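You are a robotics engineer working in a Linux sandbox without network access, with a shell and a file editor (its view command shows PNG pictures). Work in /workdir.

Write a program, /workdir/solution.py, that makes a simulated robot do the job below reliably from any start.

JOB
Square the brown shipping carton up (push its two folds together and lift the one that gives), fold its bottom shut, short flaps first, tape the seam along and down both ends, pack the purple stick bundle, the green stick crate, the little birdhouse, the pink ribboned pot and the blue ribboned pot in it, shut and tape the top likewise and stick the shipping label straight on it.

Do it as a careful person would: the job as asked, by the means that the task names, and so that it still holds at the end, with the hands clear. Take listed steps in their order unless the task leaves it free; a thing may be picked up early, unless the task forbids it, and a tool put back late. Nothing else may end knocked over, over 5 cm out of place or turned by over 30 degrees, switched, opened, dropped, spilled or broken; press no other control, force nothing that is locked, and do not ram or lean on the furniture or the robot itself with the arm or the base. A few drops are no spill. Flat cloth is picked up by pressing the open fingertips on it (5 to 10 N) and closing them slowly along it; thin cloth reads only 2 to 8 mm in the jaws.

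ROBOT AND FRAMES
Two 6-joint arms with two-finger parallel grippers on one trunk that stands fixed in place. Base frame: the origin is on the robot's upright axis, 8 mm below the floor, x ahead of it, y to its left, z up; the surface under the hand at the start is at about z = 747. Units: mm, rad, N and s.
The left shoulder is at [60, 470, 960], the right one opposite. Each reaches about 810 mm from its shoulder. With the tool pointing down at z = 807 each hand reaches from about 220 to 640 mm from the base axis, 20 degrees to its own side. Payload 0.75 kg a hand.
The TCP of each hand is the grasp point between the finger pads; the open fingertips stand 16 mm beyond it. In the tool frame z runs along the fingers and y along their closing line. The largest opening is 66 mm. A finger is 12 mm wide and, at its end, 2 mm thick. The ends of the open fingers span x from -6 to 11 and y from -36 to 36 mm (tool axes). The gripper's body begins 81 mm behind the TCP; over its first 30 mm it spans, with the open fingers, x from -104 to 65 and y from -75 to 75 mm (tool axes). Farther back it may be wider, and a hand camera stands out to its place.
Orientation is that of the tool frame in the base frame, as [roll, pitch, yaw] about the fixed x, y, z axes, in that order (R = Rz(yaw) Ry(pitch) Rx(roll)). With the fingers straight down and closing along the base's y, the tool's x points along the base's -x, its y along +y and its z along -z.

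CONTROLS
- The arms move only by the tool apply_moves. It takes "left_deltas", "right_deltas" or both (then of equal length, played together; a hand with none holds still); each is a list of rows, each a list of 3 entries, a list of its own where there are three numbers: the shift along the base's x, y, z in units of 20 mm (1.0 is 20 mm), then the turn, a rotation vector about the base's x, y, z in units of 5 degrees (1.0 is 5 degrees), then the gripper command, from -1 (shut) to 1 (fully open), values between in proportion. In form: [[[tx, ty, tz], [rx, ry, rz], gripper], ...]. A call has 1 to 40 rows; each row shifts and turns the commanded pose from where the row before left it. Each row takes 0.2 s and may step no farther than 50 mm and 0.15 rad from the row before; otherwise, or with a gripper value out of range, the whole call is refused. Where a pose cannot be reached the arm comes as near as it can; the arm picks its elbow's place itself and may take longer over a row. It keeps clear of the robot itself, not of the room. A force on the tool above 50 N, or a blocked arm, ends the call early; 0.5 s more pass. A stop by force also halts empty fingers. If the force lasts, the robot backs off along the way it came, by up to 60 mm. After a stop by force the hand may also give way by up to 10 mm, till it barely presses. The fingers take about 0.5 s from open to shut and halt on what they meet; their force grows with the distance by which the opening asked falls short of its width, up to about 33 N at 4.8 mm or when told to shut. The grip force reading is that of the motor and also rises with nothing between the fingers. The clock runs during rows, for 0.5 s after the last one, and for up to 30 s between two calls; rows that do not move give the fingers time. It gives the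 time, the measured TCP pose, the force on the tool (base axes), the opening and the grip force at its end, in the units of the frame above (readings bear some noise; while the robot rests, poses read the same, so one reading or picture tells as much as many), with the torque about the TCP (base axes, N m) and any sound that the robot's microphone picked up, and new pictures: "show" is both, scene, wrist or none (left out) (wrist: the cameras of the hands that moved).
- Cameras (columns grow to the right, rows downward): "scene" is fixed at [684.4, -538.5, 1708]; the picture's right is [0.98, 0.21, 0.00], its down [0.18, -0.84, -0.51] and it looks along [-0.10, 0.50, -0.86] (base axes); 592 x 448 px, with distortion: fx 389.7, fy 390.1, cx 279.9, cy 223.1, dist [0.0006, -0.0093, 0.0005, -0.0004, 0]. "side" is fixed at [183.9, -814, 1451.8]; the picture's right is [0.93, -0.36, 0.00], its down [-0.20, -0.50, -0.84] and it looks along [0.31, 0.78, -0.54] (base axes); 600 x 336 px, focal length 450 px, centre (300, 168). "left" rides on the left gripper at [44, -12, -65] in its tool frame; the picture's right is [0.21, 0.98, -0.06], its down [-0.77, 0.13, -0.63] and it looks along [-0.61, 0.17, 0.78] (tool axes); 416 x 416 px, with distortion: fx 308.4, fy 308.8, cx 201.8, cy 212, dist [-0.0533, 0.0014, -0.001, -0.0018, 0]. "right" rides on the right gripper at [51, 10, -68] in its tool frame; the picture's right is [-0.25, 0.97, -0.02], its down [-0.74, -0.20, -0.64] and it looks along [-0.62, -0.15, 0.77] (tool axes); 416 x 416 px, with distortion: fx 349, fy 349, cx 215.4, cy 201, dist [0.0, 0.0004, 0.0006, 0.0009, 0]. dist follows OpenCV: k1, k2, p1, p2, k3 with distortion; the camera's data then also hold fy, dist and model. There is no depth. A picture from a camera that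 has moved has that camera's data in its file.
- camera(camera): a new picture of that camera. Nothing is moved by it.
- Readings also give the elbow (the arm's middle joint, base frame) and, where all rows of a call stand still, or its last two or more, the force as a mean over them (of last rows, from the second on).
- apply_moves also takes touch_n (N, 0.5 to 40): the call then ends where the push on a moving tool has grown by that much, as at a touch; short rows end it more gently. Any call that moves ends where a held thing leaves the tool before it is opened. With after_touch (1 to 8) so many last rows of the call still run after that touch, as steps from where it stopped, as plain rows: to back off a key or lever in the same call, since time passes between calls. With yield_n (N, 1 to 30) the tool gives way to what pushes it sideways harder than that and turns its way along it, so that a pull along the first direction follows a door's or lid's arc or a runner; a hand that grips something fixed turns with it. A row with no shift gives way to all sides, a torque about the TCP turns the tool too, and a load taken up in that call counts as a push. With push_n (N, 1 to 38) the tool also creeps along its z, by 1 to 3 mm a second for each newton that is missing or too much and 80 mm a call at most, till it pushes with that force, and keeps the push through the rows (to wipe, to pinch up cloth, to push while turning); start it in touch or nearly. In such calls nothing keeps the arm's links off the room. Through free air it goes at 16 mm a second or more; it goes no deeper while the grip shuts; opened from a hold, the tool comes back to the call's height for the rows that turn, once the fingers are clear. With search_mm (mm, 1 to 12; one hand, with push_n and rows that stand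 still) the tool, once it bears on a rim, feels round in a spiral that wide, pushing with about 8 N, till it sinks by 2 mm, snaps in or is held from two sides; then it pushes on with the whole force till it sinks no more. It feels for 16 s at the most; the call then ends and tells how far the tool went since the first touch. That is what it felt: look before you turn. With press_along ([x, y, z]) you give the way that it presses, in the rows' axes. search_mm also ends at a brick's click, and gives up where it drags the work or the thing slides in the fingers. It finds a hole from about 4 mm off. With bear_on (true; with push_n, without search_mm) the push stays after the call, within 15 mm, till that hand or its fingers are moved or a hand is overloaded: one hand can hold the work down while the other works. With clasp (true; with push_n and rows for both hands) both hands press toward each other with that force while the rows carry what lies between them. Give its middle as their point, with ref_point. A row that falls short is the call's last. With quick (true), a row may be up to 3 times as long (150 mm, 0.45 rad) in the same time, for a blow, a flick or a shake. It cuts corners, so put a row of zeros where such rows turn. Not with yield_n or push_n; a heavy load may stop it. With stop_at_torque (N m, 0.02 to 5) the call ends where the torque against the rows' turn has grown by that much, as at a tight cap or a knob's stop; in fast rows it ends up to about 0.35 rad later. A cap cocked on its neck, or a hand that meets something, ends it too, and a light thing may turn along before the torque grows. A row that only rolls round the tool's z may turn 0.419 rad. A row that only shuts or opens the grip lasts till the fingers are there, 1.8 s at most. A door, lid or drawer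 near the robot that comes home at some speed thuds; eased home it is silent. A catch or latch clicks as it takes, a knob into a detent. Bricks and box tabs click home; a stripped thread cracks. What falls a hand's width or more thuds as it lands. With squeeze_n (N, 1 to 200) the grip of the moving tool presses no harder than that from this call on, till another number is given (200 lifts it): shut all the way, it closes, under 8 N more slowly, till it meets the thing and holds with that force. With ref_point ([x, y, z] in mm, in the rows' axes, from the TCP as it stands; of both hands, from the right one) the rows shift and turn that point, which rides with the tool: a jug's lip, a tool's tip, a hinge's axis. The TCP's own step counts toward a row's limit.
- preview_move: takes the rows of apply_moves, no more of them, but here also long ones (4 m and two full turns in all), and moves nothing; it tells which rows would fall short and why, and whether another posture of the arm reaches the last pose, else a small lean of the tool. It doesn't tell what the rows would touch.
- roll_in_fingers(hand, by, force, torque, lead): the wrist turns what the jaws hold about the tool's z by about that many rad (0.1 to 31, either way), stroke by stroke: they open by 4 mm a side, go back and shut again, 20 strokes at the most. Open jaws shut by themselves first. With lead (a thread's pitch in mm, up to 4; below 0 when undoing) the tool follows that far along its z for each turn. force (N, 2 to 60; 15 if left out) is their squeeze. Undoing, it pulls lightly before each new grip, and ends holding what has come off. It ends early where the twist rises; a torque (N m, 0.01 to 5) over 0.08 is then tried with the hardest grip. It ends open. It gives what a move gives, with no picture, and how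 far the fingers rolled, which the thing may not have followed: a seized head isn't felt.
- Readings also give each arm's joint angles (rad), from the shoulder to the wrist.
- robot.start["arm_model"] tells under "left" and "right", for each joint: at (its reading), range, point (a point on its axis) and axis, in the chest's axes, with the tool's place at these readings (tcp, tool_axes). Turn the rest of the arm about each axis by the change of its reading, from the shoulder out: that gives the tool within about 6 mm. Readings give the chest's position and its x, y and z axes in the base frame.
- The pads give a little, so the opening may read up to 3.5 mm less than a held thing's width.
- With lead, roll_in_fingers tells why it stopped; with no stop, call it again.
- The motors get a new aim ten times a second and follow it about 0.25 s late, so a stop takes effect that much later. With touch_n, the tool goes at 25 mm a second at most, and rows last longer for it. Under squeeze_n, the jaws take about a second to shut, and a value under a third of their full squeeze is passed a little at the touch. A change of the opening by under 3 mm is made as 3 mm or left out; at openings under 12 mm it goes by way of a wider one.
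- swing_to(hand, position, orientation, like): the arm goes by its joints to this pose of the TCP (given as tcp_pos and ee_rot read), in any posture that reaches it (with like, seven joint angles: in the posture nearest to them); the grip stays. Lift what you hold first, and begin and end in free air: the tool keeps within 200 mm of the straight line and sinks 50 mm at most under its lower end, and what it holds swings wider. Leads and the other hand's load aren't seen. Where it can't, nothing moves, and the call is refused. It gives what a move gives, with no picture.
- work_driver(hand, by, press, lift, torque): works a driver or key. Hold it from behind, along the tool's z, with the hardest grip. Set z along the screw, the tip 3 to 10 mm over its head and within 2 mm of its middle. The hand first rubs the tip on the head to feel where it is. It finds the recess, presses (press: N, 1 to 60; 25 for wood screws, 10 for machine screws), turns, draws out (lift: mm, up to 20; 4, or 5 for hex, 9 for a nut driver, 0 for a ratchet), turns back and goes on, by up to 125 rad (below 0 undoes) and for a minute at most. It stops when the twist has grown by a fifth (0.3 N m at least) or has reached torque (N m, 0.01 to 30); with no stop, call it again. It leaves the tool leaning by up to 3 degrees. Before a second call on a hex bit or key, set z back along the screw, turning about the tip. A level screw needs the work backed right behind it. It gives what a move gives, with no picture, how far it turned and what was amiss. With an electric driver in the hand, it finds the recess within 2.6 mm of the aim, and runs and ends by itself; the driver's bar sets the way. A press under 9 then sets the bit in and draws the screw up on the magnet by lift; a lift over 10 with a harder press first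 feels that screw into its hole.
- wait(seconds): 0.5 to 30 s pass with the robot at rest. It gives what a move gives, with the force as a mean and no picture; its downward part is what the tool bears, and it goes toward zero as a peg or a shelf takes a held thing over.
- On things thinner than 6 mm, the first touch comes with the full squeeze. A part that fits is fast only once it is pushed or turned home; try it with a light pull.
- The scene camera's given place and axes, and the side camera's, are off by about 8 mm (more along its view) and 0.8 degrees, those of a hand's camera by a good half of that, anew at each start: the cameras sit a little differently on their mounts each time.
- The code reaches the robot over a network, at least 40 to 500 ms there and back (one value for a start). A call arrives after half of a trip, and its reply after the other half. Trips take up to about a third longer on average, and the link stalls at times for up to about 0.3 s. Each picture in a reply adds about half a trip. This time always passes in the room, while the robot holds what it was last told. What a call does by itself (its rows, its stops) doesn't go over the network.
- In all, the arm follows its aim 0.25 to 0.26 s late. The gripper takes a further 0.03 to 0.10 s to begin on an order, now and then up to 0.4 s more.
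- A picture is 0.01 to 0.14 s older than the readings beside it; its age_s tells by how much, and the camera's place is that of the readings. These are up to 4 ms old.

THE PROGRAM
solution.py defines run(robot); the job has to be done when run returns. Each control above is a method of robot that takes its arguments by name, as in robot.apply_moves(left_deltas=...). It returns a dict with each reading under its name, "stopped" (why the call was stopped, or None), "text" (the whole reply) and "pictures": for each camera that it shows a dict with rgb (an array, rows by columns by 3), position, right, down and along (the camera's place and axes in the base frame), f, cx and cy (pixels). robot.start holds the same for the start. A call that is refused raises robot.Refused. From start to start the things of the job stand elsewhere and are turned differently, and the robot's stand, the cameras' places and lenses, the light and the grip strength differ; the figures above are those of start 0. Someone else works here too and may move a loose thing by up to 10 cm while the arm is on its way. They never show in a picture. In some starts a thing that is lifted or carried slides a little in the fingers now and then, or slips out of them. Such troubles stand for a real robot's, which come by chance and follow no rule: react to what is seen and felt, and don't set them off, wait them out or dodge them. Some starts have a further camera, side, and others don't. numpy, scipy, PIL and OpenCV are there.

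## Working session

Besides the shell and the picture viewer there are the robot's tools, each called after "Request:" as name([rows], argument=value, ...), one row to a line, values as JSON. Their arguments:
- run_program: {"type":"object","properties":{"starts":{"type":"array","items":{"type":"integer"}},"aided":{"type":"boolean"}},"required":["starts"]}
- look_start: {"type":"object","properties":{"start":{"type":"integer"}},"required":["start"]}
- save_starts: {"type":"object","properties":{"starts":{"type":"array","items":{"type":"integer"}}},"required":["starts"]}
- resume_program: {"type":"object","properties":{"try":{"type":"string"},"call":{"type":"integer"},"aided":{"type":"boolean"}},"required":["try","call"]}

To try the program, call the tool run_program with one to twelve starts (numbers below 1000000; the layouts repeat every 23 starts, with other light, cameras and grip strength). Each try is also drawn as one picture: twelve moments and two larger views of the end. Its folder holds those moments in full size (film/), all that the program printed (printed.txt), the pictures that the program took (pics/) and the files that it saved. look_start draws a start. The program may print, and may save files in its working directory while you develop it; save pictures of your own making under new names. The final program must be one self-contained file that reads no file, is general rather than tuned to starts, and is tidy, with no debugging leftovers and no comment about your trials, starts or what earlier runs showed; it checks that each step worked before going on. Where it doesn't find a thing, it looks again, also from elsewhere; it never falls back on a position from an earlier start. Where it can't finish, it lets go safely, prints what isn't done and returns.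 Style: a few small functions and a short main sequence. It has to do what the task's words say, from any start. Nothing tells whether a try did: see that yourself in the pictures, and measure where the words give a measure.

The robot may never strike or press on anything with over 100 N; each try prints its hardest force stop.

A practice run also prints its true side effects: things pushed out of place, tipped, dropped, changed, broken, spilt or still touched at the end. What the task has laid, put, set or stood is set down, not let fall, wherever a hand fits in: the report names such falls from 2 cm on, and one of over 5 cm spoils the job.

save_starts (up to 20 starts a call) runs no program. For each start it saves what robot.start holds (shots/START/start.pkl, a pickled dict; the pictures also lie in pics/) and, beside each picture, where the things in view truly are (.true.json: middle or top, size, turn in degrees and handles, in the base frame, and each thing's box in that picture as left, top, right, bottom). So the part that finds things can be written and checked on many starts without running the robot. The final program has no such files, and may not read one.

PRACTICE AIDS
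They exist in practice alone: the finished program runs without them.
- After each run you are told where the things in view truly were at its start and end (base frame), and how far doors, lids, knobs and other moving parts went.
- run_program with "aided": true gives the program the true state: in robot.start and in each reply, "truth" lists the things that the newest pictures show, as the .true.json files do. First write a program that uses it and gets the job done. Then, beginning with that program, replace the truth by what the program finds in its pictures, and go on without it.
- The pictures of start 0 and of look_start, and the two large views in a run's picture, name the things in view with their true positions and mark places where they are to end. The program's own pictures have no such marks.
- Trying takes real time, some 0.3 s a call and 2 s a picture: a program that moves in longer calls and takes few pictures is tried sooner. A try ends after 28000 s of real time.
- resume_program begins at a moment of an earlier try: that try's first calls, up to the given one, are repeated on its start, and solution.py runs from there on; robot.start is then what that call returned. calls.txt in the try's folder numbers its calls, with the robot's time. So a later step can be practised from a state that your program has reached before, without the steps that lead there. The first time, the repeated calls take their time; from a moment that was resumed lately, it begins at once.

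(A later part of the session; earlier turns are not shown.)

```bash
cd /workdir && cat src/a_arm.py src/b_shapes.py
```

```text
import re
from collections import namedtuple
from contextlib import suppress
from functools import lru_cache, partial
from itertools import combinations, product

import cv2
import numpy as np
from scipy import ndimage
from scipy.optimize import least_squares, minimize
from scipy.spatial import cKDTree
from scipy.spatial.transform import Rotation

X, Y, Z = np.eye(3)


class Trouble(Exception):
    """A step could not be done."""


def expect(condition, complaint):
    if not condition:
        raise Trouble(complaint)


# ---------------------------------------------------------------- geometry

def vec(*values):
    return np.array(values, float)


def unit(v):
    return np.asarray(v, float) / np.linalg.norm(v)


def spin(rotvec):
    return cv2.Rodrigues(np.asarray(rotvec, float))[0]


def turn(axis, degrees):
    return spin(unit(axis) * np.radians(degrees))


def rotvec(matrix):
    return cv2.Rodrigues(matrix)[0][:, 0]


def axes(z, x=None, y=None):
    """The rotation with this z axis whose x (or y) axis is nearest to the given one."""
    z = unit(z)
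    x = unit(np.cross(y, z) if x is None else x - z * (x @ z))
    return np.stack([x, np.cross(z, x), z], 1)


class Pose:
    """A rigid frame; `pose @ other` chains frames and `pose(points)` maps points."""

    def __init__(self, p=(0, 0, 0), R=np.eye(3)):
        self.p, self.R = np.array(p, float), np.array(R, float)

    def __matmul__(self, other):
        return Pose(self(other.p), self.R @ other.R)

    def __call__(self, points):
        return np.asarray(points, float) @ self.R.T + self.p

    def __add__(self, shift):
        return Pose(self.p + shift, self.R)

    @property
    def inv(self):
        return Pose(-self.p @ self.R, self.R.T)

    @property
    def yaw(self):
        return np.degrees(np.arctan2(self.R[1, 0], self.R[0, 0]))

    def toward(self, other, part):
        return Pose(self.p + (other.p - self.p) * part, spin(rotvec(other.R @ self.R.T) * part) @ self.R)


def placed(point, at, R):
    """The frame with rotation R whose own `point` lies `at` the given place."""
    return Pose(at - R @ point, R)


def apart(a, b):
    """How far two poses differ, in mm at a hand's width from their origins."""
    return np.linalg.norm(a.p - b.p) + 50 * np.linalg.norm(a.R - b.R)


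# ---------------------------------------------------------------- arms

UPPER_ARM, FOREARM, HAND, ELBOW_CRANK, REACH = 305.9, 300.0, 199.7, 0.1974, 598
JOINT_MIN = vec(-3.054, -1.815, 0.21, -3.054, -1.832, -3.054)
JOINT_MAX = vec(3.054, 1.221, 3.106, 3.054, 2.199, 3.054)
JOINT_FRICTION = np.radians([0.24, 0.7, 0.55, 0.28, 0.33, 0.3])
JOINT_SAG = np.radians([0, 0.22, 0.1, 0.9, 0.4, 0])
JOINT_STIFFNESS = vec(150, 270, 270, 95, 95, 20)
OPEN, ROW_SECONDS = 66.0, 0.2
TIP, NO_LOAD = vec(0, 0, 16), (0.0, (0, 0, 0))


def forward(q):
    """The tool's pose and the elbow's place, from the shoulder."""
    waist = spin(Z * q[0])
    elbow = waist @ spin(Y * (q[1] + ELBOW_CRANK))[:, 2] * UPPER_ARM
    forearm = waist @ spin(Y * (q[1] + q[2]))
    R = forearm @ spin(Z * q[3]) @ spin(Y * q[4]) @ spin(Z * q[5])
    return Pose(elbow + forearm[:, 2] * FOREARM + R[:, 2] * HAND, R), elbow


def inverse(pose):
    """The joint angles for a tool pose from the shoulder, with the wrist bent either way."""
    wrist = pose.p - pose.R[:, 2] * HAND
    bend = np.arccos(np.clip((wrist @ wrist - UPPER_ARM ** 2 - FOREARM ** 2) / (2 * UPPER_ARM * FOREARM), -1, 1))
    lift = np.arctan2(np.hypot(*wrist[:2]), wrist[2])
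    lift -= np.arctan2(FOREARM * np.sin(bend), UPPER_ARM + FOREARM * np.cos(bend))
    waist = np.arctan2(wrist[1], wrist[0])
    M = (spin(Z * waist) @ spin(Y * (lift + bend))).T @ pose.R
    return [vec(waist, lift - ELBOW_CRANK, bend + ELBOW_CRANK, np.arctan2(s * M[1, 2], s * M[0, 2]),
                s * np.arccos(np.clip(M[2, 2], -1, 1)), np.arctan2(s * M[2, 1], -s * M[2, 0])) for s in (1, -1)]


def joint_margin(q):
    return min((q - JOINT_MIN).min(), (JOINT_MAX - q).min())


def slack(q):
    """How far the joints are from their limits, the arm from being stretched out and the hand from the forearm."""
    bracket = np.arccos(-0.88 * np.sin(q[4]) * np.cos(q[5]) - 0.46 * np.cos(q[4]))
    return min(joint_margin(q) - 0.04, q[2] - 0.52, bracket - 0.5)


def stride(a, b):
    """The step between two postures, in rows."""
    p, q = forward(a)[0], forward(b)[0]
    return max(np.abs(b - a).max() / 0.22, np.linalg.norm(q.p - p.p) / 44, np.linalg.norm(q.R - p.R) / 0.186)


def joint_torque(q, load, force, at):
    """N m on each joint from the arm's weight with a load (kg, place), and from a force at a point of the tool."""
    tool, elbow = forward(q)
    wrist = tool.p - tool.R[:, 2] * HAND
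    across, along = spin(Z * q[0])[:, 1], unit(wrist - elbow)
    points = np.array([Z * 0, Z * 0, elbow, wrist, wrist, wrist])
    hinges = np.array([Z, across, across, along, spin(along * q[3]) @ across, tool.R[:, 2]])
    masses = [(0.8, elbow * 0.7, 2), (0.74, elbow + (wrist - elbow) * 0.63, 3), (0.67, tool((-10, 0, -110)), 6),
              (load[0], tool(load[1]), 6)]
    levers = sum(kg * (place - points) * (np.arange(6) < carriers)[:, None] for kg, place, carriers in masses)
    weight = 9.81e-3 * (levers[:, 0] * hinges[:, 1] - levers[:, 1] * hinges[:, 0])
    return weight, 1e-3 * (np.cross(hinges, tool(at) - points) @ force)


class Step:
    """A goal for a hand: a pose or joint angles, an opening, and the force it is to press with there."""

    def __init__(self, to=None, grip=None, force=(0, 0, 0)):
        self.to, self.grip, self.force = to, grip, np.array(force, float)

    @classmethod
    def of(cls, goal):
        return goal if isinstance(goal, cls) else cls(grip=goal) if goal is None or np.isscalar(goal) else cls(goal)


def steps_of(way):
    """A way is a list of steps, poses, openings and pauses, or a list of legs that are such lists."""
    return [step for leg in way for step in steps_of(leg)] if isinstance(way, (list, tuple)) else [Step.of(way)]


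class Arm:
    """One arm: its calibration, its aim, and the lead that its soft joints need."""

    def __init__(self, name, reply):
        self.name, self.side = name, 1 if name == "left" else -1
        self.signs = vec(-self.side, 1, 1, -self.side, 1, -self.side)
        self.mount = vec(60, 470 * self.side, 960)
        self.base, self.offsets = Pose(self.mount), np.zeros(6)
        self.unload()
        self.read(reply)
        self.grip, self.camera = self.width, Camera(self, reply["pictures"][name])
        self.restart()

    def unload(self):
        self.held = self.hold = self.gripped_width = None
        self.load, self.contact, self.cargo = NO_LOAD, TIP, TIP

    def read(self, reply):
        self.motors = np.array(reply[self.name + "_joint angles"])[[0, 1, 3, 4, 5, 6]] * self.signs
        self.told = Pose(reply[self.name + "_tcp_pos"],
                         Rotation.from_euler("xyz", reply[self.name + "_ee_rot"]).as_matrix())
        self.width = reply[self.name + "_grip_width"]

    def restart(self):
        """Takes the measured pose as the aim, as the robot does after a stop."""
        self.aim, self.sure = self.motors.copy(), False
        sag = 0.85 * JOINT_SAG * joint_torque(self.motors, NO_LOAD, Z * 0, TIP)[0]
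        self.command = forward(self.motors - sag)[0] + self.mount
        self.drag, self.trim, self.force = np.zeros(6), np.zeros(6), np.zeros(3)

    @property
    def row(self):
        return self.aim, self.grip, self.force

    @property
    def idle_grip(self):
        return 0 if self.held else OPEN

    def pose_at(self, motors):
        return self.base @ forward(motors + self.offsets)[0]

    @property
    def pose(self):
        return self.pose_at(self.motors)

    @property
    def goal(self):
        return self.pose_at(self.aim)

    def postures(self, pose):
        return [q - self.offsets for q in inverse(self.base.inv @ pose)]

    def solve(self, pose, near):
        q = self.postures(pose)[int(near[4] + self.offsets[4] < 0)]
        return q + 2 * np.pi * np.round((near - q) / (2 * np.pi))

    def trace(self, way):
        """The least slack along a way in the better posture, with the joint angles and openings that it passes."""
        steps, opening = [], self.grip
        for step in steps_of(way):
            opening = opening if step.grip is None else step.grip
            steps.append((steps[-1][0] if step.to is None else step.to, opening))
        options = []
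        for first in self.postures(steps[0][0]):
            rows, least = [(first, steps[0][1])], min(slack(first), 2.5 * abs(first[4]) - 0.1)
            for (a, _), (b, opening) in zip(steps, steps[1:]):
                count = int(np.linalg.norm(a.R - b.R) / 0.3 + np.linalg.norm(a.p - b.p) / 25) + 1
                for part in np.arange(1, count + 1) / count if least > -0.5 else ():
                    q = self.solve(a.toward(b, part), rows[-1][0])
                    least = min(least, slack(q), 2.5 * q[4] * np.sign(first[4]) - 0.1, 0.5 - abs(q[3] - rows[-1][0][3]) / 4)
                    rows.append((q, opening))
            options.append((min(least, 0.3) - 0.01 * abs(first[3]), rows))
        return max(options, key=lambda option: option[0])

    def body(self, q, opening):
        """Points on the forearm, the hand and what it holds."""
        tool, elbow = forward(q + self.offsets)
        forearm = Pose(elbow, spin(Z * q[0]) @ spin(Y * (q[1] + q[2])))
        held = self.width if opening == 0 == self.grip else 0
        points = [forearm(FOREARM_POINTS), tool(hand_points(round(max(opening, held)))), tool(self.cargo)]
        return self.base(np.vstack(points))

    def seconds(self, row, step, speed, rate):
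        q, grip, force = row
        if step.to is None:
            return 0
        a, b = self.pose_at(q), step.to if isinstance(step.to, Pose) else self.pose_at(step.to)
        angle = np.linalg.norm(rotvec(b.R @ a.R.T) if isinstance(step.to, Pose) else step.to - q)
        return max(np.linalg.norm(b.p - a.p) / speed, np.degrees(angle) / rate, np.linalg.norm(step.force - force) / 20)

    def leg(self, row, step, count):
        """So many rows of (joint angles, opening, force) from this row to the step; poses in a straight line."""
        q, grip, force = row
        if step.to is None:
            return [(q, grip if step.grip is None else step.grip, force)] * count
        start, rows = self.pose_at(q), []
        for part in np.arange(1, count + 1) / count:
            if isinstance(step.to, Pose):
                q = self.solve(start.toward(step.to, part), q)
                if joint_margin(q) < -0.03 or q[2] < JOINT_MIN[2] + 0.02:
                    raise Trouble(f"the {self.name} arm cannot reach {np.round(step.to.p)}")
            else:
                q = row[0] + (step.to - row[0]) * part
            opening = grip if step.grip is None else grip + (step.grip - grip) * part
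            rows.append((q, opening, force + (step.force - force) * part))
        return rows

    def correct(self):
        """A joint that fell short gets more lead; one that went too far is led the other way."""
        miss = self.aim - self.motors
        way = np.sign(miss) * (np.abs(miss) > 0.0015)
        self.trim = np.clip(self.trim + miss * (way * self.drag > 0.7), -0.03, 0.03)
        self.drag = np.where(way, way, self.drag)

    def rows_to(self, q, grip, force):
        """The shift and turn of the command that bring the motors to q, against friction and gravity."""
        step = q - self.aim
        self.drag += (np.sign(step) - self.drag) * (1 - np.exp(-np.abs(step) / 0.005))
        self.trim *= np.exp(-np.abs(step).max() / 0.5)
        torque, push = joint_torque(q, self.load, force, self.contact)
        friction = JOINT_FRICTION + np.radians(0.08) * abs(torque[1]) * vec(0, 1, 0, 0, 0, 0)
        lead = self.drag * friction - JOINT_SAG * torque + push / JOINT_STIFFNESS + self.trim
        command = forward(np.clip(q + lead, JOINT_MIN + 0.02, JOINT_MAX - 0.02))[0] + self.mount
        shift, twist = command.p - self.command.p, rotvec(command.R @ self.command.R.T)
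        part = 1 / max(1, np.linalg.norm(shift) / 49, np.linalg.norm(twist) / 0.148)
        self.aim, self.command, self.grip, self.force = q, self.command.toward(command, part), grip, force
        return [(shift * part / 20).tolist(), (np.degrees(twist) * part / 5).tolist(),
                float(np.clip(2 * grip / OPEN - 1, -1, 1))]


# ---------------------------------------------------------------- shapes

DOWN = axes(-Z, -X)
CARD, HALF_WIDTH, HALF_LENGTH, RIM, FLAP_END = 3.5, 86.7, 121.7, 47.0, 136.0
LID = RIM + 1.5 * CARD
BACK, LEFT, FRONT, RIGHT = range(4)
SHUT = (90, 90, 90, 90)


class Block:
    """A box about the origin of a frame, its upright edges rounded by some radius."""

    def __init__(self, pose, size, radius=0):
        self.pose, self.half, self.radius = pose, np.array(size, float) / 2, radius

    def distance(self, points):
        d = np.abs((points - self.pose.p) @ self.pose.R) - self.half
        flat = d[..., :2] + self.radius
        flat = np.linalg.norm(np.maximum(flat, 0), axis=-1) + np.minimum(flat.max(-1), 0) - self.radius
        return np.hypot(np.maximum(flat, 0), np.maximum(d[..., 2], 0)) + np.minimum(np.maximum(flat, d[..., 2]), 0)

    def outline(self, *levels):
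        """Points round the block at levels from -1 (its foot) to 1 (its top)."""
        angles = np.radians(np.arange(0, 360, 30 if self.radius else 45))
        ways = np.stack([np.cos(angles), np.sin(angles), 0 * angles], 1)
        ring = np.sign(ways.round(3)) * (self.half - self.radius) + ways * self.radius
        return self.pose(np.vstack([ring + Z * self.half * level for level in levels]))

    def filling(self):
        return self.pose(grid(*(np.linspace(-half, half, int(half / 10) + 2) for half in self.half)))


class Cloud:
    """A body that is known by points on it."""

    def __init__(self, points):
        self.tree = cKDTree(points)

    def distance(self, points):
        return self.tree.query(points, distance_upper_bound=70)[0] - 20


def clearance(points, blocks):
    """The least distance of each set of points from the blocks."""
    return np.min([block.distance(points).min(-1) for block in blocks], 0)


def grid(xs, ys, zs):
    return np.stack(np.meshgrid(xs, ys, zs, indexing="ij"), -1).reshape(-1, 3).astype(float)


FOREARM_POINTS = grid((-25, 25), (-30, 30), np.linspace(30, 300, 8))


def finger_points(opening, side):
    widths = [(z, np.interp(z, (-48, 16), (27, 6)), np.interp(z, (-48, 16), (26, 3))) for z in (16, 6, -6, -20, -34, -48, -65)]
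    return np.vstack([grid((-half, 0, half), side * (opening / 2 + vec(0, thick)), (z,)) for z, half, thick in widths])


@lru_cache
def hand_points(opening):
    """Points on the fingers, their rail, both cameras and the wrist, in the tool frame."""
    parts = [grid((-18, 22), np.linspace(-76, 76, 7), (-81, -103)), grid((50, 65), (-18, 18), (-75, -95)),
             grid((-60, -85, -110), (-25, 0, 25), (-102, -143)), grid((-35, 0, 35), (-35, 0, 35), (-130, -165, -200))]
    return np.vstack(parts + [finger_points(opening, side) for side in (1, -1)])


class Carton:
    """The tube about its middle: x to the back wall, y to the left one, z to the upper flaps.

    Shear and flap angles are in degrees; a flap counts inward from the plane of its wall."""

    def __init__(self, pose, shear=0, upper=(0, 0, 0, 0), lower=(0, 0, 0, 0)):
        self.pose, self.shear, self.upper, self.lower = pose, shear, np.array(upper, float), np.array(lower, float)

    def but(self, **changes):
        return Carton(**{**vars(self), **changes})

    def wall(self, side):
        """The middle of a wall, with x pointing out of the carton."""
        skew, R = turn(Z, -self.shear), turn(Z, 90 * side)
        if side in (BACK, FRONT):
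            return self.pose @ Pose(skew @ R @ X * HALF_WIDTH, R)
        return self.pose @ Pose(R @ X * HALF_LENGTH, skew @ R)

    def flap(self, side, angle, end=1):
        """The middle of a flap's hinge, with z along the flap and x out of its outer face."""
        height = RIM + CARD * (side in (BACK, FRONT))
        return self.wall(side) @ Pose(Z * height * end, turn(X, 90 - 90 * end) @ turn(Y, -angle))

    def panels(self):
        """The corners of each wall and flap."""
        panels = []
        for side, half in enumerate((HALF_LENGTH, HALF_WIDTH) * 2):
            flap = grid((-1, 1), (3 - half, half - 3), (0, 84 + CARD * (side % 2)))
            panels += [self.wall(side)(grid((-1, 1), (-half, half), (-50, 50))),
                       self.flap(side, self.upper[side])(flap), self.flap(side, self.lower[side], -1)(flap)]
        return panels

    def bulk(self):
        """The carton as one solid, and the flaps that stand out from it."""
        top, foot = (max(LID, RIM + 89 * np.cos(np.radians(angles)).max()) for angles in (self.upper, self.lower))
        skew = 2 * HALF_WIDTH * abs(np.sin(np.radians(self.shear)))
        size = (2 * HALF_WIDTH + CARD, 2 * HALF_LENGTH + CARD + skew, top + foot)
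        return [Block(self.pose @ Pose(Z * (top - foot) / 2), size)] + [
            Block(self.flap(side, angle) @ Pose((-15, 0, 44)), (34, 240 - 70 * (side % 2), 88))
            for side, angle in enumerate(self.upper) if angle < 0]

    def lining(self):
        """The walls and upper flaps, thickened outward, for work inside the carton."""
        return [Block(frame @ Pose((40 - CARD / 2, 0, middle)), (80, 240 - 70 * (side % 2), height)) for side in range(4)
                for frame, middle, height in ((self.wall(side), 0, 100), (self.flap(side, self.upper[side]), 44, 88))]
```

```bash
cd /workdir && cat src/c_rig.py src/g_square.py
```

```text
# ---------------------------------------------------------------- moving

class Rig:
    """The robot with both arms, moved in true poses, and what it knows of the table."""

    def __init__(self, robot):
        self.robot, self.room, self.things, self.packed, self.heard = robot, {}, {}, {}, []
        self.table = self.flat_place = self.places = self.carton = self.bound_for = self.gun_home = None
        self.left, self.right = self.arms = Arm("left", robot.start), Arm("right", robot.start)

    def note(self, reply):
        self.heard += re.findall(r"heard:.*", reply["text"])
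        for arm in self.arms:
            arm.read(reply)
            arm.sure &= f"{arm.name} hand out of reach" not in reply["text"]
        return reply

    def play(self, tracks):
        """Runs lists of (joint angles, opening, force), one entry a row; an arm without a list keeps its aim."""
        count, done = len(next(iter(tracks.values()))), 0
        tracks = {arm: tracks.get(arm, [arm.row] * count) for arm in self.arms}
        while done < count:
            rows = {arm.name + "_deltas": [arm.rows_to(*entry) for entry in track[done:done + 40]]
                    for arm, track in tracks.items()}
            stopped = self.note(self.robot.apply_moves(**rows))["stopped"]
            if not stopped:
                done += 40
                continue
            for arm in self.arms:
                arm.restart()
            expect("left the tool" in stopped, stopped)
            for arm in self.arms:
                if arm.held and f"{arm.name} hand" in stopped:
                    self.lose(arm)
            done = min(done + int(re.search(r"\d+|$", stopped)[0] or 40) - 1, count - 1)

    def lose(self, arm):
        name = arm.held
        if name in self.things:
            now = arm.pose @ arm.hold.inv;log('lost at',ints(now.p-self.things[name].p))
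            remember(self, name, level(*now.p[:2], self.things[name].p[2], now.yaw))
        arm.unload()
        raise Trouble(f"the {name} slipped from the fingers")

    def move(self, ways, speed=130, rate=32):
        """Leads each arm along its way, step by step in time with the other."""
        tracks = {arm: [arm.row] for arm in ways}
        for stage in zip(*map(steps_of, ways.values())):
            stage = dict(zip(ways, stage))
            seconds = max(arm.seconds(tracks[arm][-1], step, speed, rate) for arm, step in stage.items())
            for arm, step in stage.items():
                tracks[arm] += arm.leg(tracks[arm][-1], step, max(1, int(np.ceil(seconds / ROW_SECONDS - 0.01))))
        self.play(self.smooth(tracks))

    @staticmethod
    def smooth(tracks):
        """Splits the rows that are too long."""
        out = {arm: [] for arm in tracks}
        for k in range(1, len(next(iter(tracks.values())))):
            parts = int(max(stride(t[k - 1][0], t[k][0]) for t in tracks.values())) + 1
            for arm, t in tracks.items():
                out[arm] += [(q, *t[k][1:]) for q in np.linspace(t[k - 1][0], t[k][0], parts + 1)[1:]]
        return out

    def go(self, arm, *way, **pace):
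        self.move({arm: way}, **pace)

    def both(self, ways, **pace):
        self.move(dict(zip(self.arms, ways)), **pace)

    def settle(self, *arms, within=1.5):
        """In free air, trims the commands until the hands are at their aims."""
        for _ in range(4):
            off = [arm for arm in arms if np.linalg.norm(arm.pose.p - arm.goal.p) > within]
            if not off:
                return
            for arm in off:
                arm.correct()
            self.play({arm: [arm.row] for arm in off})
            arms = [arm for arm in arms if arm.sure];settle_log(self,off,_)

    def swing(self, arm, aim, command):
        """Tells the robot an arm's posture and command outright, where rows only tell changes."""
        with suppress(self.robot.Refused):
            self.note(self.robot.swing_to(hand=arm.name, position=command.p.tolist(),
                                          orientation=Rotation.from_matrix(command.R).as_euler("xyz").tolist(),
                                          like=np.insert(aim * arm.signs, 2, 0).tolist()))
            arm.aim, arm.command, arm.sure = aim, command, True
        if np.abs(arm.motors - aim).max() > 0.25:
            arm.restart()
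            raise Trouble(f"the {arm.name} arm does not take the posture that it needs")

    def other(self, arm):
        return self.arms[arm is self.left]

    def blocks(self, arm, without=()):
        """What is in an arm's way."""
        other = self.other(arm)
        room = {**self.room, "other arm": [Cloud(other.body(other.aim, other.grip))]}
        return [block for name, blocks in room.items() if name not in without for block in blocks]

    @staticmethod
    def leeway(arm, way, blocks, needed=-15):
        """The least room along a way, in mm: to the blocks, and to the arm's limits at 100 mm a radian."""
        if np.linalg.norm(steps_of(way)[0].to(-Z * HAND) - arm.mount) > REACH + 15:
            return -np.inf
        least, rows = arm.trace(way)
        if 100 * least < needed:
            return 100 * least - 100
        return min(100 * least, clearance(np.vstack([arm.body(*row) for row in rows]), blocks))

    def choose(self, arm, ways, without=(), enough=15, least=-8):
        """The first of the ways with enough leeway, else the one with the most."""
        blocks, best = self.blocks(arm, without), None
        for way in ways:
            leeway = self.leeway(arm, way, blocks, least)
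            if leeway > least:
                least, best = leeway, way
            if leeway >= enough:
                break
        if best is None:
            raise Trouble(f"the {arm.name} arm has no room for its work")
        return best

    def route(self, arm, goal, opening):
        """Postures that lead the arm through free air to a goal."""
        blocks, chance = self.blocks(arm), np.random.default_rng(0)
        parts = np.linspace(0, 1, 8 + int(2 * stride(arm.aim, goal)))[:, None]
        bulges = np.hstack([np.interp(parts, (0, 0.1, 0.5, 0.9, 1), row) for row in np.eye(5)[1:4]])
        line = arm.aim + (goal - arm.aim) * np.interp(parts, (0, 0.1, 0.9, 1), (0, 0.04, 0.96, 1))
        if arm.held == "tape gun":  # the forearm rolls while the wrist is bent most, so that the gun stays on edge
            line += parts * (1 - parts) * (goal - arm.aim) * (0, 0, 0, 1, -1, 0) * np.sign(abs(arm.aim[4]) - abs(goal[4]))
        best, detour, route = -np.inf, np.zeros((3, 6)), line
        for trial in range(150):
            bends = -vec(0, 0.1, 0, 0, 0, 0) * trial + np.zeros((3, 1))
            if trial > 6:
                bends = 0.9 * detour + chance.normal(0, chance.uniform(0.03, 0.3), (3, 6)) * (1, 1, 1, 1, 0, 1)
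            way = np.clip(line + bulges @ bends, np.minimum(JOINT_MIN + 0.1, line), np.maximum(JOINT_MAX - 0.1, line))
            points = np.array([arm.body(q, opening) for q in way])
            room = np.minimum(clearance(points, blocks), [100 * slack(q) + 30 for q in way])
            wanted = np.min([room[k] - 3 + 0.2 * np.abs(points - points[k]).max((1, 2)) for k in (0, -1)], 0)
            spare = (room - np.minimum(wanted, 30)).min()
            if spare > best:
                best, detour, route = spare, bends, way
            if best >= -trial / 10:
                return route
        if best < -22:
            raise Trouble(f"the {arm.name} arm finds no free way")
        return route

    def follow(self, arm, goal, opening):
        route = self.route(arm, goal, max(opening, arm.grip))
        self.play(self.smooth({arm: [arm.row] + [(q, opening, Z * 0) for q in route]}))

    def flip_wrist(self, arm, goal):
        """Bends the wrist the other way, high over the arm's own side; rows cannot lead it through straight."""
        bent = max(arm.aim, goal, key=lambda q: q[4])
        before, after = (vec(0.3 * bent[0], -0.2, 1.95, np.copysign(1.5, bent[3]), np.copysign(0.17, q[4]), 0.9 * bent[5])
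                         for q in (arm.aim, goal))
        self.follow(arm, before, arm.grip)
        if arm.motors[4] * goal[4] > 0:
            return arm.restart()
        self.swing(arm, after, forward(after)[0] + arm.mount)

    def travel(self, ways):
        """Takes the arms through free air to the first steps of their ways, in postures that suit the rest."""
        for arm, way in ways.items():
            goal, opening = arm.trace(way)[1][0]
            if goal[4] * arm.aim[4] < 0:
                self.flip_wrist(arm, goal)
            self.follow(arm, goal, opening)
            if not arm.sure or np.abs(arm.motors - goal).max() > 0.5 or apart(arm.pose, arm.goal) > 18:
                self.swing(arm, goal, arm.command)
        self.settle(*ways)


# ---------------------------------------------------------------- squaring and turning the carton

NAIL = vec(8, 0, 16)
# By how many degrees the carton is opened and tipped and the left hand leans, and the hands' push.
BREAKING = [(5, 0, 17, 12), (8, 0, 17, 18), (15, 0, 17, 16), (27, 0, 17, 12)]
SQUARING = [(40, 0, 17, 10), (60, 1, 18, 8), (75, 6, 24, 7), (90, 14, 30, 7), (107, 25, 36, 7), (128, 37, 44, 8),
            (107, 23, 38, 5), (92, 12, 33, 3), (80, 6, 28, 1), (68, 3, 22, 0)]


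def squeezing(flat, rows, gap=0, lifts=(0, 0)):
    """The ways of both hands, each with the edges of its fingertips on one of the carton's two folds."""
    def steps(opened, tipped, lean, force):
        foot = vec(0, -120 - 115 * (1 - np.cos(np.radians(min(opened, 75)))), CARD)
        folds = foot + turn(X, tipped) @ Y * 240, foot - turn(X, tipped - opened) @ Y * 170
        return [Step(flat @ placed(NAIL, fold + vec(0, side * gap, lift), turn(X, -side * tilt) @ turn(Z, 90 * side) @ DOWN),
                     16, flat.R @ unit(folds[1] - folds[0]) * force * side)
                for side, fold, tilt, lift in zip((1, -1), folds, (lean, 8), lifts)]

    return list(zip(*(steps(*row) for row in rows)))


def beside_folds(flat, force, gap, lifts):
    return squeezing(flat, [(2, 0, 17, force)], gap, lifts)


def squaring(flat):
    return list(zip(beside_folds(flat, 0, 9, (100, 100)), beside_folds(flat, 0, 9, (0, 0)), squeezing(flat, SQUARING)))


def break_open(rig, flat, height):
    """Pushes the folds together and lifts the right one; tells whether the carton gave.

    It gives only if the fingertips bear on the creases themselves, so their heights are taken from the table."""
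    def nails():
        return np.array([flat.inv(arm.pose(NAIL)) for arm in rig.arms])

    rig.both(beside_folds(flat, 0, 9, (12, 6)), speed=90)
    rig.settle(*rig.arms)
    rig.both([Step(step.to, None, -3 * Z) for step, in beside_folds(flat, 0, 9, (-4, -12))], speed=25)
    wanted = nails()[:, 2] + (0.3, height)
    lifts = wanted - (CARD, CARD + 6)
    for gain in (1, 0.8, 0.6, 0.5, 0.5, 0.5, 0.5, 0):
        rig.both(beside_folds(flat, 0, 9, lifts), speed=25)
        rig.both(beside_folds(flat, 3, 0, lifts), speed=25)
        miss = nails()[:, 2] - wanted
        log('   miss',miss)
        if np.abs(miss).max() < 0.9:
            break
        for gap in (0, 18) if gain and miss.max() > 2.5 else ():
            rig.both(beside_folds(flat, 0, gap, (12, 6)), speed=50)
        lifts -= gain * miss
    rig.both(beside_folds(flat, 8, 0, lifts))
    span = np.linalg.norm(np.diff(nails(), axis=0));log(rig.robot.n,'wanted',wanted,'miss',miss,gain,'span %.0f'%span)
    if span > 398:
        for row in BREAKING:
            rig.both(squeezing(flat, [row], 0, lifts), speed=30);log('  F',*[round(np.linalg.norm(rig.robot.last[a.name+'_contact_force'])) for a in rig.arms])
        log('  span %.0f'%np.linalg.norm(np.diff(nails(), axis=0)))
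        if 6 < span - np.linalg.norm(np.diff(nails(), axis=0)) < 24:
            return True
    rig.both(beside_folds(flat, 4, 0, lifts), speed=50)
    for lift in (5, 100):
        rig.both(beside_folds(flat, 0, 12, (lift, lift)))
    return False


def opened(flat):
    """The tube that a flat carton springs back to once it has been squared."""
    return Carton(flat @ Pose((0, -112, 81), turn(Y, -90)), 24)


def square_up(rig):
    if rig.carton:
        return
    for height in (7.2, 8, 6.4, 7.2, 9, 5.5):
        slide_flat(rig, rig.flat_place)
        approach(rig, "flat carton", lambda pose: dict(zip(rig.arms, squaring(pose))))
        flat = rig.things["flat carton"]
        if break_open(rig, flat, height):
            break
        see(rig, "flat carton", [snap(rig, arm) for arm in rig.arms])
    else:
        raise Trouble("neither fold of the carton gives")
    rig.both(squeezing(flat, SQUARING), speed=60, rate=25)
    for gap, lifts in ((12, (10, 10)), (30, (110, 60))):
        rig.both(squeezing(flat, SQUARING[-1:], gap, lifts))
    del rig.room["flat carton"], rig.things["flat carton"]
    rig.bound_for = opened(flat)
    see_carton(rig, opened(flat), rig.arms, (1, 0, 0, 0, 0))
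    park(rig, rig.right)


def carried(box, end):
    """Poses of the carton from one rest to another, clear of the table in between."""
    def lowest(pose):
        return box.but(pose=pose).bulk()[0].outline(-1, 1)[:, 2].min()

    poses = [box.pose.toward(end, part) for part in np.linspace(0, 1, 7)]
    return [pose + Z * (lowest(end) + 22 - lowest(pose)) for pose in poses] + [end + -Z * 2]


def upending(box, place, slant, along, roll):
    """The way of a hand that takes the lying carton by its uppermost flap, stands it at a place and leaves."""
    grip = box.pose.inv @ box.flap(BACK, -8) @ placed(TIP, vec(0, along, 52), turn(X, slant) @ axes(-Z, y=X * roll))
    before, after = (pose @ grip @ Pose(-Z * 60) for pose in (box.pose, place))
    return [[Step(before, 50), box.pose @ grip, SHUTTING], [pose @ grip for pose in carried(box, place)],
            [None, 50, 50, 50, after]]


def carry_carton(rig, arm, way, end):
    expect(arm.width > 1, "the fingers missed the carton's flap")
    arm.held, rig.bound_for = "carton", end
    rig.go(arm, way, speed=70, rate=25)
    arm.held, rig.carton, rig.room["carton"] = None, end, end.bulk()


def place_for(rig, box):
    return rig.places.upright if box.lower.any() else rig.places.upturned


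def stand_up(rig, leaving=()):
    """Stands the lying carton at its place; the right hand, if it holds it, leaves by this way."""
    left, right = rig.arms
    box = rig.carton
    if box.pose.R[2, 2] > 0.5:
        return
    place = place_for(rig, box)
    styles = product((-15, -30, 0, -45), (60, 30), ROLLS)
    take, carry, leave = way = rig.choose(left, (upending(box, place, *style) for style in styles), ["carton"], 10)
    reach_carton(rig, {left: way})
    rig.go(left, take, speed=60);log(rig.robot.n,'flap',left.width)
    rig.go(right, leaving, speed=50)
    park(rig, right)
    carry_carton(rig, left, carry, box.but(pose=place, shear=box.shear / 2))
    rig.go(left, leave, speed=70)
    see_carton(rig, rig.carton, rig.arms, (box.shear != 0, 1, 1, 1, 1))


def toppling(box, place, pitch):
    """The way of a hand that takes the upturned carton by the end of a flap it stands on, lays it down and leaves."""
    grip = placed(TIP, vec(-HALF_WIDTH, -91, 24 - FLAP_END), turn(X, -pitch) @ axes(Y, y=-X))
    return [[Step(box.pose @ (grip + vec(0, -55, 110)), 30), box.pose @ (grip + -Y * 50)],
            [Step(box.pose @ grip, None, box.pose.R @ Y * 3), SHUTTING, box.pose @ grip],
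            [pose @ grip for pose in carried(box, place)],
            [Step(place @ (grip + -X * 6), 16), None, None, place @ (grip + vec(-6, -65, 15))]]


def lying_down(rig):
    """The carton on its side, open toward the robot, and its pose there as seen from its other end."""
    return Carton(rig.places.lying, lower=SHUT), rig.places.lying @ Pose(R=turn(Y, 180))


def lay_down(rig):
    """Lays the upturned carton on its side with the right hand; returns the way by which that hand can leave it."""
    left, right = rig.arms
    box, (lying, toppled) = rig.carton, lying_down(rig)
    bear, lift = rig.choose(left, (pressing(box.pose((-60, 30, LID)), 30, 22, box.pose.yaw + 90, *style)
                                   for style in product((30, 15), ROLLS)), ["carton", "other arm"])
    near, take, lay, leave = rig.choose(right, (toppling(box, toppled, pitch) for pitch in (32, 38, 26)),
                                        ["carton", "table", "other arm"], 10)
    reach_carton(rig, {right: [near, take, lay, leave], left: [bear, lift]})
    rig.go(left, bear, speed=60)
    rig.go(right, near)
    rig.settle(right)
    braced(rig, right, take, speed=35);log(rig.robot.n,'topple',right.width)
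    rig.go(left, lift)
    park(rig, left)
    carry_carton(rig, right, lay, lying)
    return leave


def turn_over(rig):
    stand_up(rig, () if rig.carton.lower.any() else lay_down(rig))
```

```bash
cd /workdir && cat src/h_fold.py src/f_carry.py
```

```text
# ---------------------------------------------------------------- folding the flaps

SLANTS, SPREAD = (0, 15, -15, 30, -30), -38


def on_flap(box, side, roll, angle, opening, lean=0, force=0, slant=0, along=0, reach=66):
    """A step with the outer fingertip on a flap; the hand leans outward, and is slanted along the hinge."""
    flap = box.flap(side, angle)
    R = box.wall(side).R @ turn(Y, lean) @ turn(X, -slant) @ axes(-Z, y=X * roll)
    finger = pad(roll, max(opening, CARD)) + X * roll * np.clip(slant / 6, -6, 6)
    return Step(placed(finger, flap((CARD / 2, along, reach)), R), opening, -flap.R[:, 0] * force)


def shifted(step, shift, opening=None):
    return Step(step.to + shift, step.grip if opening is None else opening)


def astride(box, side, step, opening):
    """The steps that set open jaws over a flap's edge and bring it to a step made for an upright flap."""
    away = box.flap(side, box.upper[side])(Z * 80) - box.flap(side, 0)(Z * 80)
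    return [shifted(step, shift, opening) for shift in (away + Z * 45, away * (1, 1, 1.6), away * (0.5, 0.5, 1.3), 0)]


def spreading(box, side, slant, roll):
    """The way of a hand that bends a flap outward from within."""
    def push(angle, force):
        flap = box.flap(side, angle)
        R = box.wall(side).R @ turn(X, -slant) @ axes(-Z, y=X * roll)
        return Step(placed(pad(roll, CARD), flap((-CARD / 2, 0, 66)), R), 0, flap.R[:, 0] * force)

    first, last = push(box.upper[side] + 16, 0), push(-25, 0)
    return [[shifted(first, Z * 60), first, push(0, 1), push(-20, 2), push(-40, 3), push(-60, 3), push(-80, 4)],
            [push(-55, 1), last, shifted(last, Z * 70)]]


def gathering(box, side, slant, roll):
    """The way of a hand that stands a spread flap up again, leaning out just enough for its neighbours."""
    upright = on_flap(box, side, roll, 0, 0, slant=slant)
    return [[astride(box, side, upright, 45), on_flap(box, side, roll, 8, 45, 0, 3, slant)],
            [shifted(upright, 0, 45), shifted(upright, Z * 50, 45)]]


def tucking(found, box, side, slant, roll):
    """The way of a hand that pinches a short flap, squares the tube at its place, folds the flap in and leaves."""
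    rows = [(0, 0, 0, 0), (12, 0, 0, 0), *[(13, 12, 0, 0)] * 5, (18, 30, 0, 2), (28, 34, 3, 3), (45, 34, 10, 4),
            (65, 26, 20, 5), (85, 16, 27, 5), (103, 16, 25, 6), (95, 16, 25, 5), (70, 16, 20, 0)]
    *tuck, ease = [on_flap(box, side, roll, *row, np.interp(row[0], (25, 85), (slant, 0))) for row in rows]
    return [[astride(found, side, on_flap(found, side, roll, 0, 0, slant=slant), 45), SHUTTING], tuck,
            [ease, shifted(on_flap(box, side, roll, 50, 16, 20, 0, slant), Z * 62)]]


def closing_back(box, slant):
    """The way of a hand that holds the left flap down with one finger while its jaws bend the back flap over it,
    and then shuts that flap until its open jaws stand across the seam, a fingertip on each long flap."""
    def fork(angle, opening, reach, force=0):
        grip = placed(TIP, vec(0, 86, reach), turn(X, -slant) @ axes(-Z, y=X))
        return Step(box.flap(BACK, angle) @ grip, opening, -Z * force)

    def push(angle, reach, lean=0, force=0, opening=OPEN):
        return on_flap(box, BACK, 1, angle, opening, lean, force, GRIPPING_SLANT if angle == 90 else slant, 62, reach)

    shut = [push(8, 62), [push(angle, 66 - angle / 8, 6, 3 + angle / 12) for angle in (25, 45, 60, 75, 88)], push(90, 54, 0, 24)]
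    if is_tucked(box):
        return [shifted(shut[0], Z * 50), shut]
    return [[fork(0, 56, 108), fork(0, 56, 50), fork(0, 56, 5, 5), fork(0, 14, 5, 5),
             fork(22, 11, 6, 5), fork(38, 11, 14, 5), fork(54, 6, 15, 5), fork(54, 6, 15, 18)],
            [push(15, 12, -20, 0, 20), push(5, 14), shut]]


def is_tucked(box):
    """Tells whether the short flaps lie under a long one that has been shut and has sprung back."""
    return min(*box.upper[[LEFT, RIGHT]], box.upper[[BACK, FRONT]].max()) > 35


def closing_front(box, roll):
    """The way of a hand that pushes the front flap shut, opposite the other hand, bears on it and leaves."""
    def push(angle, force):
        return on_flap(box, FRONT, roll, angle, 0, 35, force, 25, -22, 62)

    shut = [push(angle, np.interp(angle, (-5, 15, 90), (0, 4.5, 10))) for angle in np.linspace(box.upper[FRONT] - 17, 90, 8)]
    return [[shifted(shut[0], box.pose.R @ (-25, 0, 50)), *shut, push(90, 18)], [push(90, 0), shifted(push(90, 0), Z * 80)]]


def approach_flaps(rig, sides, make, slants=SLANTS):
    """Brings each hand to the start of a way for its flap; returns the legs of both ways in pairs."""
    ways = {arm: rig.choose(arm, (make(side, *style) for style in product(slants, ROLLS)), ("carton", "other arm"))
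            for arm, side in zip(rig.arms, sides)}
    reach_carton(rig, ways)
    return zip(*ways.values())


def bend_flaps(rig, sides, make, slants, angle):
    """Works two opposite flaps, after which they should rest at about this angle."""
    box = rig.carton
    rig.bound_for = box.but(upper=np.where(np.isin(range(4), sides), angle, box.upper))
    for leg in approach_flaps(rig, sides, partial(make, box), slants):
        rig.both(leg, speed=70)
    park(rig, *rig.arms)
    see_carton(rig, rig.bound_for, rig.arms)


def tuck_in(rig):
    """Folds the short flaps in with the carton at its place; returns the way by which the right hand can leave its flap."""
    if rig.carton.upper[[BACK, FRONT]].max() > 8:
        bend_flaps(rig, (BACK, FRONT), spreading, (38, 45), SPREAD)
    if rig.carton.upper[[BACK, FRONT]].min() < -22:
        bend_flaps(rig, (BACK, FRONT), gathering, (35, 45), -10)
    box = rig.carton.but(pose=place_for(rig, rig.carton), shear=0)
    rig.bound_for = box.but(upper=(47, 55, 47, 55))
    pinch, tuck, (leave_left, leave_right) = approach_flaps(rig, (LEFT, RIGHT), partial(tucking, rig.carton, box))
    rig.both(pinch, speed=60);log('   pinch',rig.left.width,rig.right.width)
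    expect(min(arm.width for arm in rig.arms) > 1, "the fingers missed a short flap")
    rig.both(tuck, speed=60);probe(rig,'tucked')
    rig.go(rig.left, leave_left)
    see_carton(rig, box.but(upper=box.upper * (1, 0, 1, 0) + (0, 55, 0, 95)), [rig.left], (0, 1, 1, 1, 0))
    if rig.carton.upper[LEFT] < 25 or apart(rig.carton.pose, box.pose) > 32:
        rig.carton = rig.carton.but(upper=np.minimum(rig.carton.upper, 20))
        raise Trouble("the short flaps are not folded in")
    return leave_right


def fold_shut(rig):
    """Folds the upper flaps shut, the short ones first; the left hand stays on the seam."""
    left, right = rig.arms
    leave_flap = () if is_tucked(rig.carton) else tuck_in(rig)
    box = rig.carton
    fork, shut_back = back = rig.choose(left, (closing_back(box, slant) for slant in (58, 64, 52, 68, 48)),
                                        ("carton", "other arm"), 22)
    rig.travel({left: back})
    rig.go(left, fork, speed=60);probe(rig,'fork')
    rig.go(right, leave_flap)
    shut_front, leave = front = rig.choose(right, (closing_front(box, roll) for roll in ROLLS), ("carton",))
    rig.travel({right: front})
    braced(rig, right, shut_front, speed=60);probe(rig,'front')
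    expect(apart(right.pose, right.goal) < 25, "the front flap jams")
    braced(rig, left, shut_back, speed=60)
    rig.go(right, leave);probe(rig,'shut')
    see_shut(rig, [right])


def see_shut(rig, arms):
    views = see_carton(rig, rig.carton.but(upper=SHUT), arms, (0, 1, 0, 1, 0))
    expect(rig.carton.upper.min() > 75, "the long flaps are not shut")
    return views


# ---------------------------------------------------------------- handling loose things

SHUTTING, ROLLS = [None, 0, 0, 0, 0], (1, -1)
TILTS, SKEWS = (0, 15, -15, 30, -30, 42, -42, 52, -52), (0, 7, -7, 15, -15, 30, -30)
# The height at which each good is held, and the turn after which it can be held alike.
GOODS = {"purple stick bundle": (25, 180), "green stick crate": (27, 180), "little birdhouse": (42, 90),
         "pink ribboned pot": (48, 20), "blue ribboned pot": (48, 20)}
GUN_GRIP = placed(TIP, vec(-31, -17, -6), axes(-Z, X))
# The fingers slant in toward the gun's roll, and come level to the label's free end.
LEAD_INS = {"tape gun": vec(-18, 0, 80), "label": vec(-45, 0, 2)}
# Fingers that lean much farther than this touch a surface with their smooth backs, not with their pads.
GRIPPING_SLANT = 39


def pad(side, opening=OPEN):
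    """The end of one finger's pad, in the tool frame."""
    return TIP + Y * side * opening / 2


def pressing(spot, opening, force, heading, slant, roll):
    """The way of a hand that bears on a spot with its fingertips and leaves; it leans toward a heading."""
    touch = placed(TIP - X * roll * min(slant / 6, 6), spot, turn(Z, heading) @ turn(Y, slant) @ axes(-Z, -X * roll))
    return [[Step(touch + Z * 35, opening), touch, Step(touch, None, -Z * force)], [touch, touch + Z * 35]]


def braced(rig, arm, way, speed):
    """Leads one arm along a way, pausing at each step, while the other stays and takes up the sideways push."""
    other = rig.other(arm)
    for step in steps_of(way):
        rig.move({arm: step, other: Step(other.aim, None, other.force * Z - step.force * (X + Y))}, speed)


def approach(rig, name, plan):
    """Brings hands to the start of the ways planned for a thing's pose, anew if things have moved; returns the ways."""
    for _ in range(4):
        before = dict(rig.things)
        ways = plan(before[name])
        rig.travel(ways)
        views = [snap(rig, arm) for arm in ways]
        if max(apart(see(rig, one, views), before[one]) for one in {name, *strays(rig, views)}) < 15:
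            ways = {arm: carried_along(way, rig.things[name] @ before[name].inv) for arm, way in ways.items()}
            rig.travel(ways)
            return ways
    raise Trouble(f"the {name} does not stay in its place")


def carried_along(way, motion):
    if isinstance(way, (list, tuple)):
        return [carried_along(leg, motion) for leg in way]
    step = Step.of(way)
    return Step(step.to and motion @ step.to, step.grip, motion.R @ step.force)


def reaching(name, pose, hold):
    """The way of a hand to its hold on a thing."""
    before = hold + LEAD_INS.get(name, Z * 25 - hold.R[:, 2] * 55)
    return [Step(pose @ before, np.clip(THINGS[name].widths[1] + 20, 30, OPEN)), Step(pose @ hold)]


def holding(name, tilt):
    return Pose(Z * (GOODS[name][0] - abs(tilt) / 7), turn(Y, tilt) @ DOWN)


def holds(name, tilt, skew=0):
    """The poses of a hand on a thing, in the thing's frame; it may be askew as far as the open jaws allow."""
    if name not in GOODS:
        return [GUN_GRIP, GUN_GRIP @ Pose(-X * 8, turn(Z, 180))] * (tilt == skew == 0)
    step, width = GOODS[name][1], 2 * THINGS[name].blocks[0].half[1]
    fits = abs(skew) <= min(OPEN - width, step / 2)
    return [Pose(R=turn(Z, angle + skew)) @ holding(name, tilt) for angle in range(0, 360, step) if fits]


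def access(rig, arm, name, pose, tilt, blocks):
    return max(rig.leeway(arm, reaching(name, pose, hold), blocks) for hold in holds(name, tilt))


def close_in(rig, arm, name, hold):
    """Leads open fingers round a thing, with a last look from half way or, if that shows too little, from farther back."""
    def advance(part):
        before, grip = reaching(name, rig.things[name], hold)
        rig.go(arm, before.to.toward(grip.to, part), speed=60)
        rig.settle(arm)

    def found_from(part):
        advance(part)
        pose, fit = glance([snap(rig, arm)], name, rig.things[name]);log('   closer %.2f'%fit,(pose.p-rig.things[name].p)@arm.pose.R[:,:2])
        return fit > 0.2 and remember(rig, name, pose)

    if name in GOODS:
        expect(found_from(0.42) or found_from(0) or found_from(-0.5), f"the {name} is not where it was")
        advance(0.42)
    rig.go(arm, rig.things[name] @ hold, speed=50);centred_log(rig,arm,name)
    expect(np.linalg.norm(arm.pose.p - arm.goal.p) < 9, f"a finger has met the {name}")
    rig.settle(arm)


def pick_up(rig, arm, name, grips, onward=()):
    """Grips a thing with the first of these poses in its own frame that the hand has room for, also when shifted onward."""
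    def plan(pose):
        ways = (reaching(name, pose, hold) + [pose @ (hold + shift) for shift in onward] for hold in grips)
        return {arm: rig.choose(arm, ways, [name], 15 if name in GOODS else 6)}

    grip = approach(rig, name, plan)[arm][1].to
    hold = rig.things[name].inv @ grip
    close_in(rig, arm, name, hold)
    rig.go(arm, SHUTTING);log(rig.robot.n,'grip',name,arm.name,arm.width)
    least, most = THINGS[name].widths
    expect(least <= arm.width <= most, f"the fingers did not shut on the {name} as they should")
    arm.held, arm.hold, arm.gripped_width, arm.load = name, hold, arm.width, (THINGS[name].kg, hold.inv(X * 10))
    arm.cargo = np.vstack([block.outline(-1, 1) for block in solids(name, hold.inv)])
    del rig.room[name]


def lifting(rig, arm, pose):
    """The way up of a hand with its load. Held flat, the gun would sag in the fingers, so it is tipped on edge first."""
    def tipped(pitch, roll):
        gun = pose @ placed(arm.hold.p, arm.hold.p, turn(Y, pitch) @ turn(X, roll)) @ arm.hold
        return gun + Z * (grip(arm.cargo)[:, 2].min() - gun(arm.cargo)[:, 2].min())

    grip = pose @ arm.hold
    if arm.held not in GOODS:
        tips = grid((30, 22, 15, 8), (55, -55, 45, -45, 35, -35, 20, -20), (0,))[:, :2]
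        ways = ([*(tipped(*part * angles) for part in (0, 0.2, 0.45, 0.7, 1)), tipped(*angles) + Z * 60]
                for angles in sorted(tips, key=lambda angles: np.cos(np.radians(angles)).prod()))
        enough = min(rig.leeway(arm, grip, rig.blocks(arm, ["table"])) - 5, 2)
        with suppress(Trouble):
            return rig.choose(arm, ways, ["table"], enough, enough - 8)
    return [grip + Z * 15, grip + Z * 70]


def hoist(rig, arm):
    rig.go(arm, lifting(rig, arm, rig.things[arm.held]), speed=80)


def lower(rig, arm, grip, wider):
    """Sets down what a hand holds and opens the fingers by so much; returns where the thing then stands."""
    name, pose = arm.held, grip @ arm.hold.inv
    rig.go(arm, Step(grip + -Z, None, -2 * Z), speed=40)
    arm.unload()
    rig.go(arm, Step(grip, min(arm.width + wider, OPEN)), None, None)
    return remember(rig, name, pose)


def set_down(rig, arm, pose):
    """Carries what a hand holds to a pose on the table and leaves it there."""
    name, hold = arm.held, arm.hold
    way = lifting(rig, arm, pose)[::-1]
    rig.travel({arm: way})
    rig.go(arm, way, speed=80)
    lower(rig, arm, pose @ hold, 25)
    rig.go(arm, reaching(name, pose, hold)[0].to, speed=80)
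    see(rig, name, [snap(rig, arm)])
```

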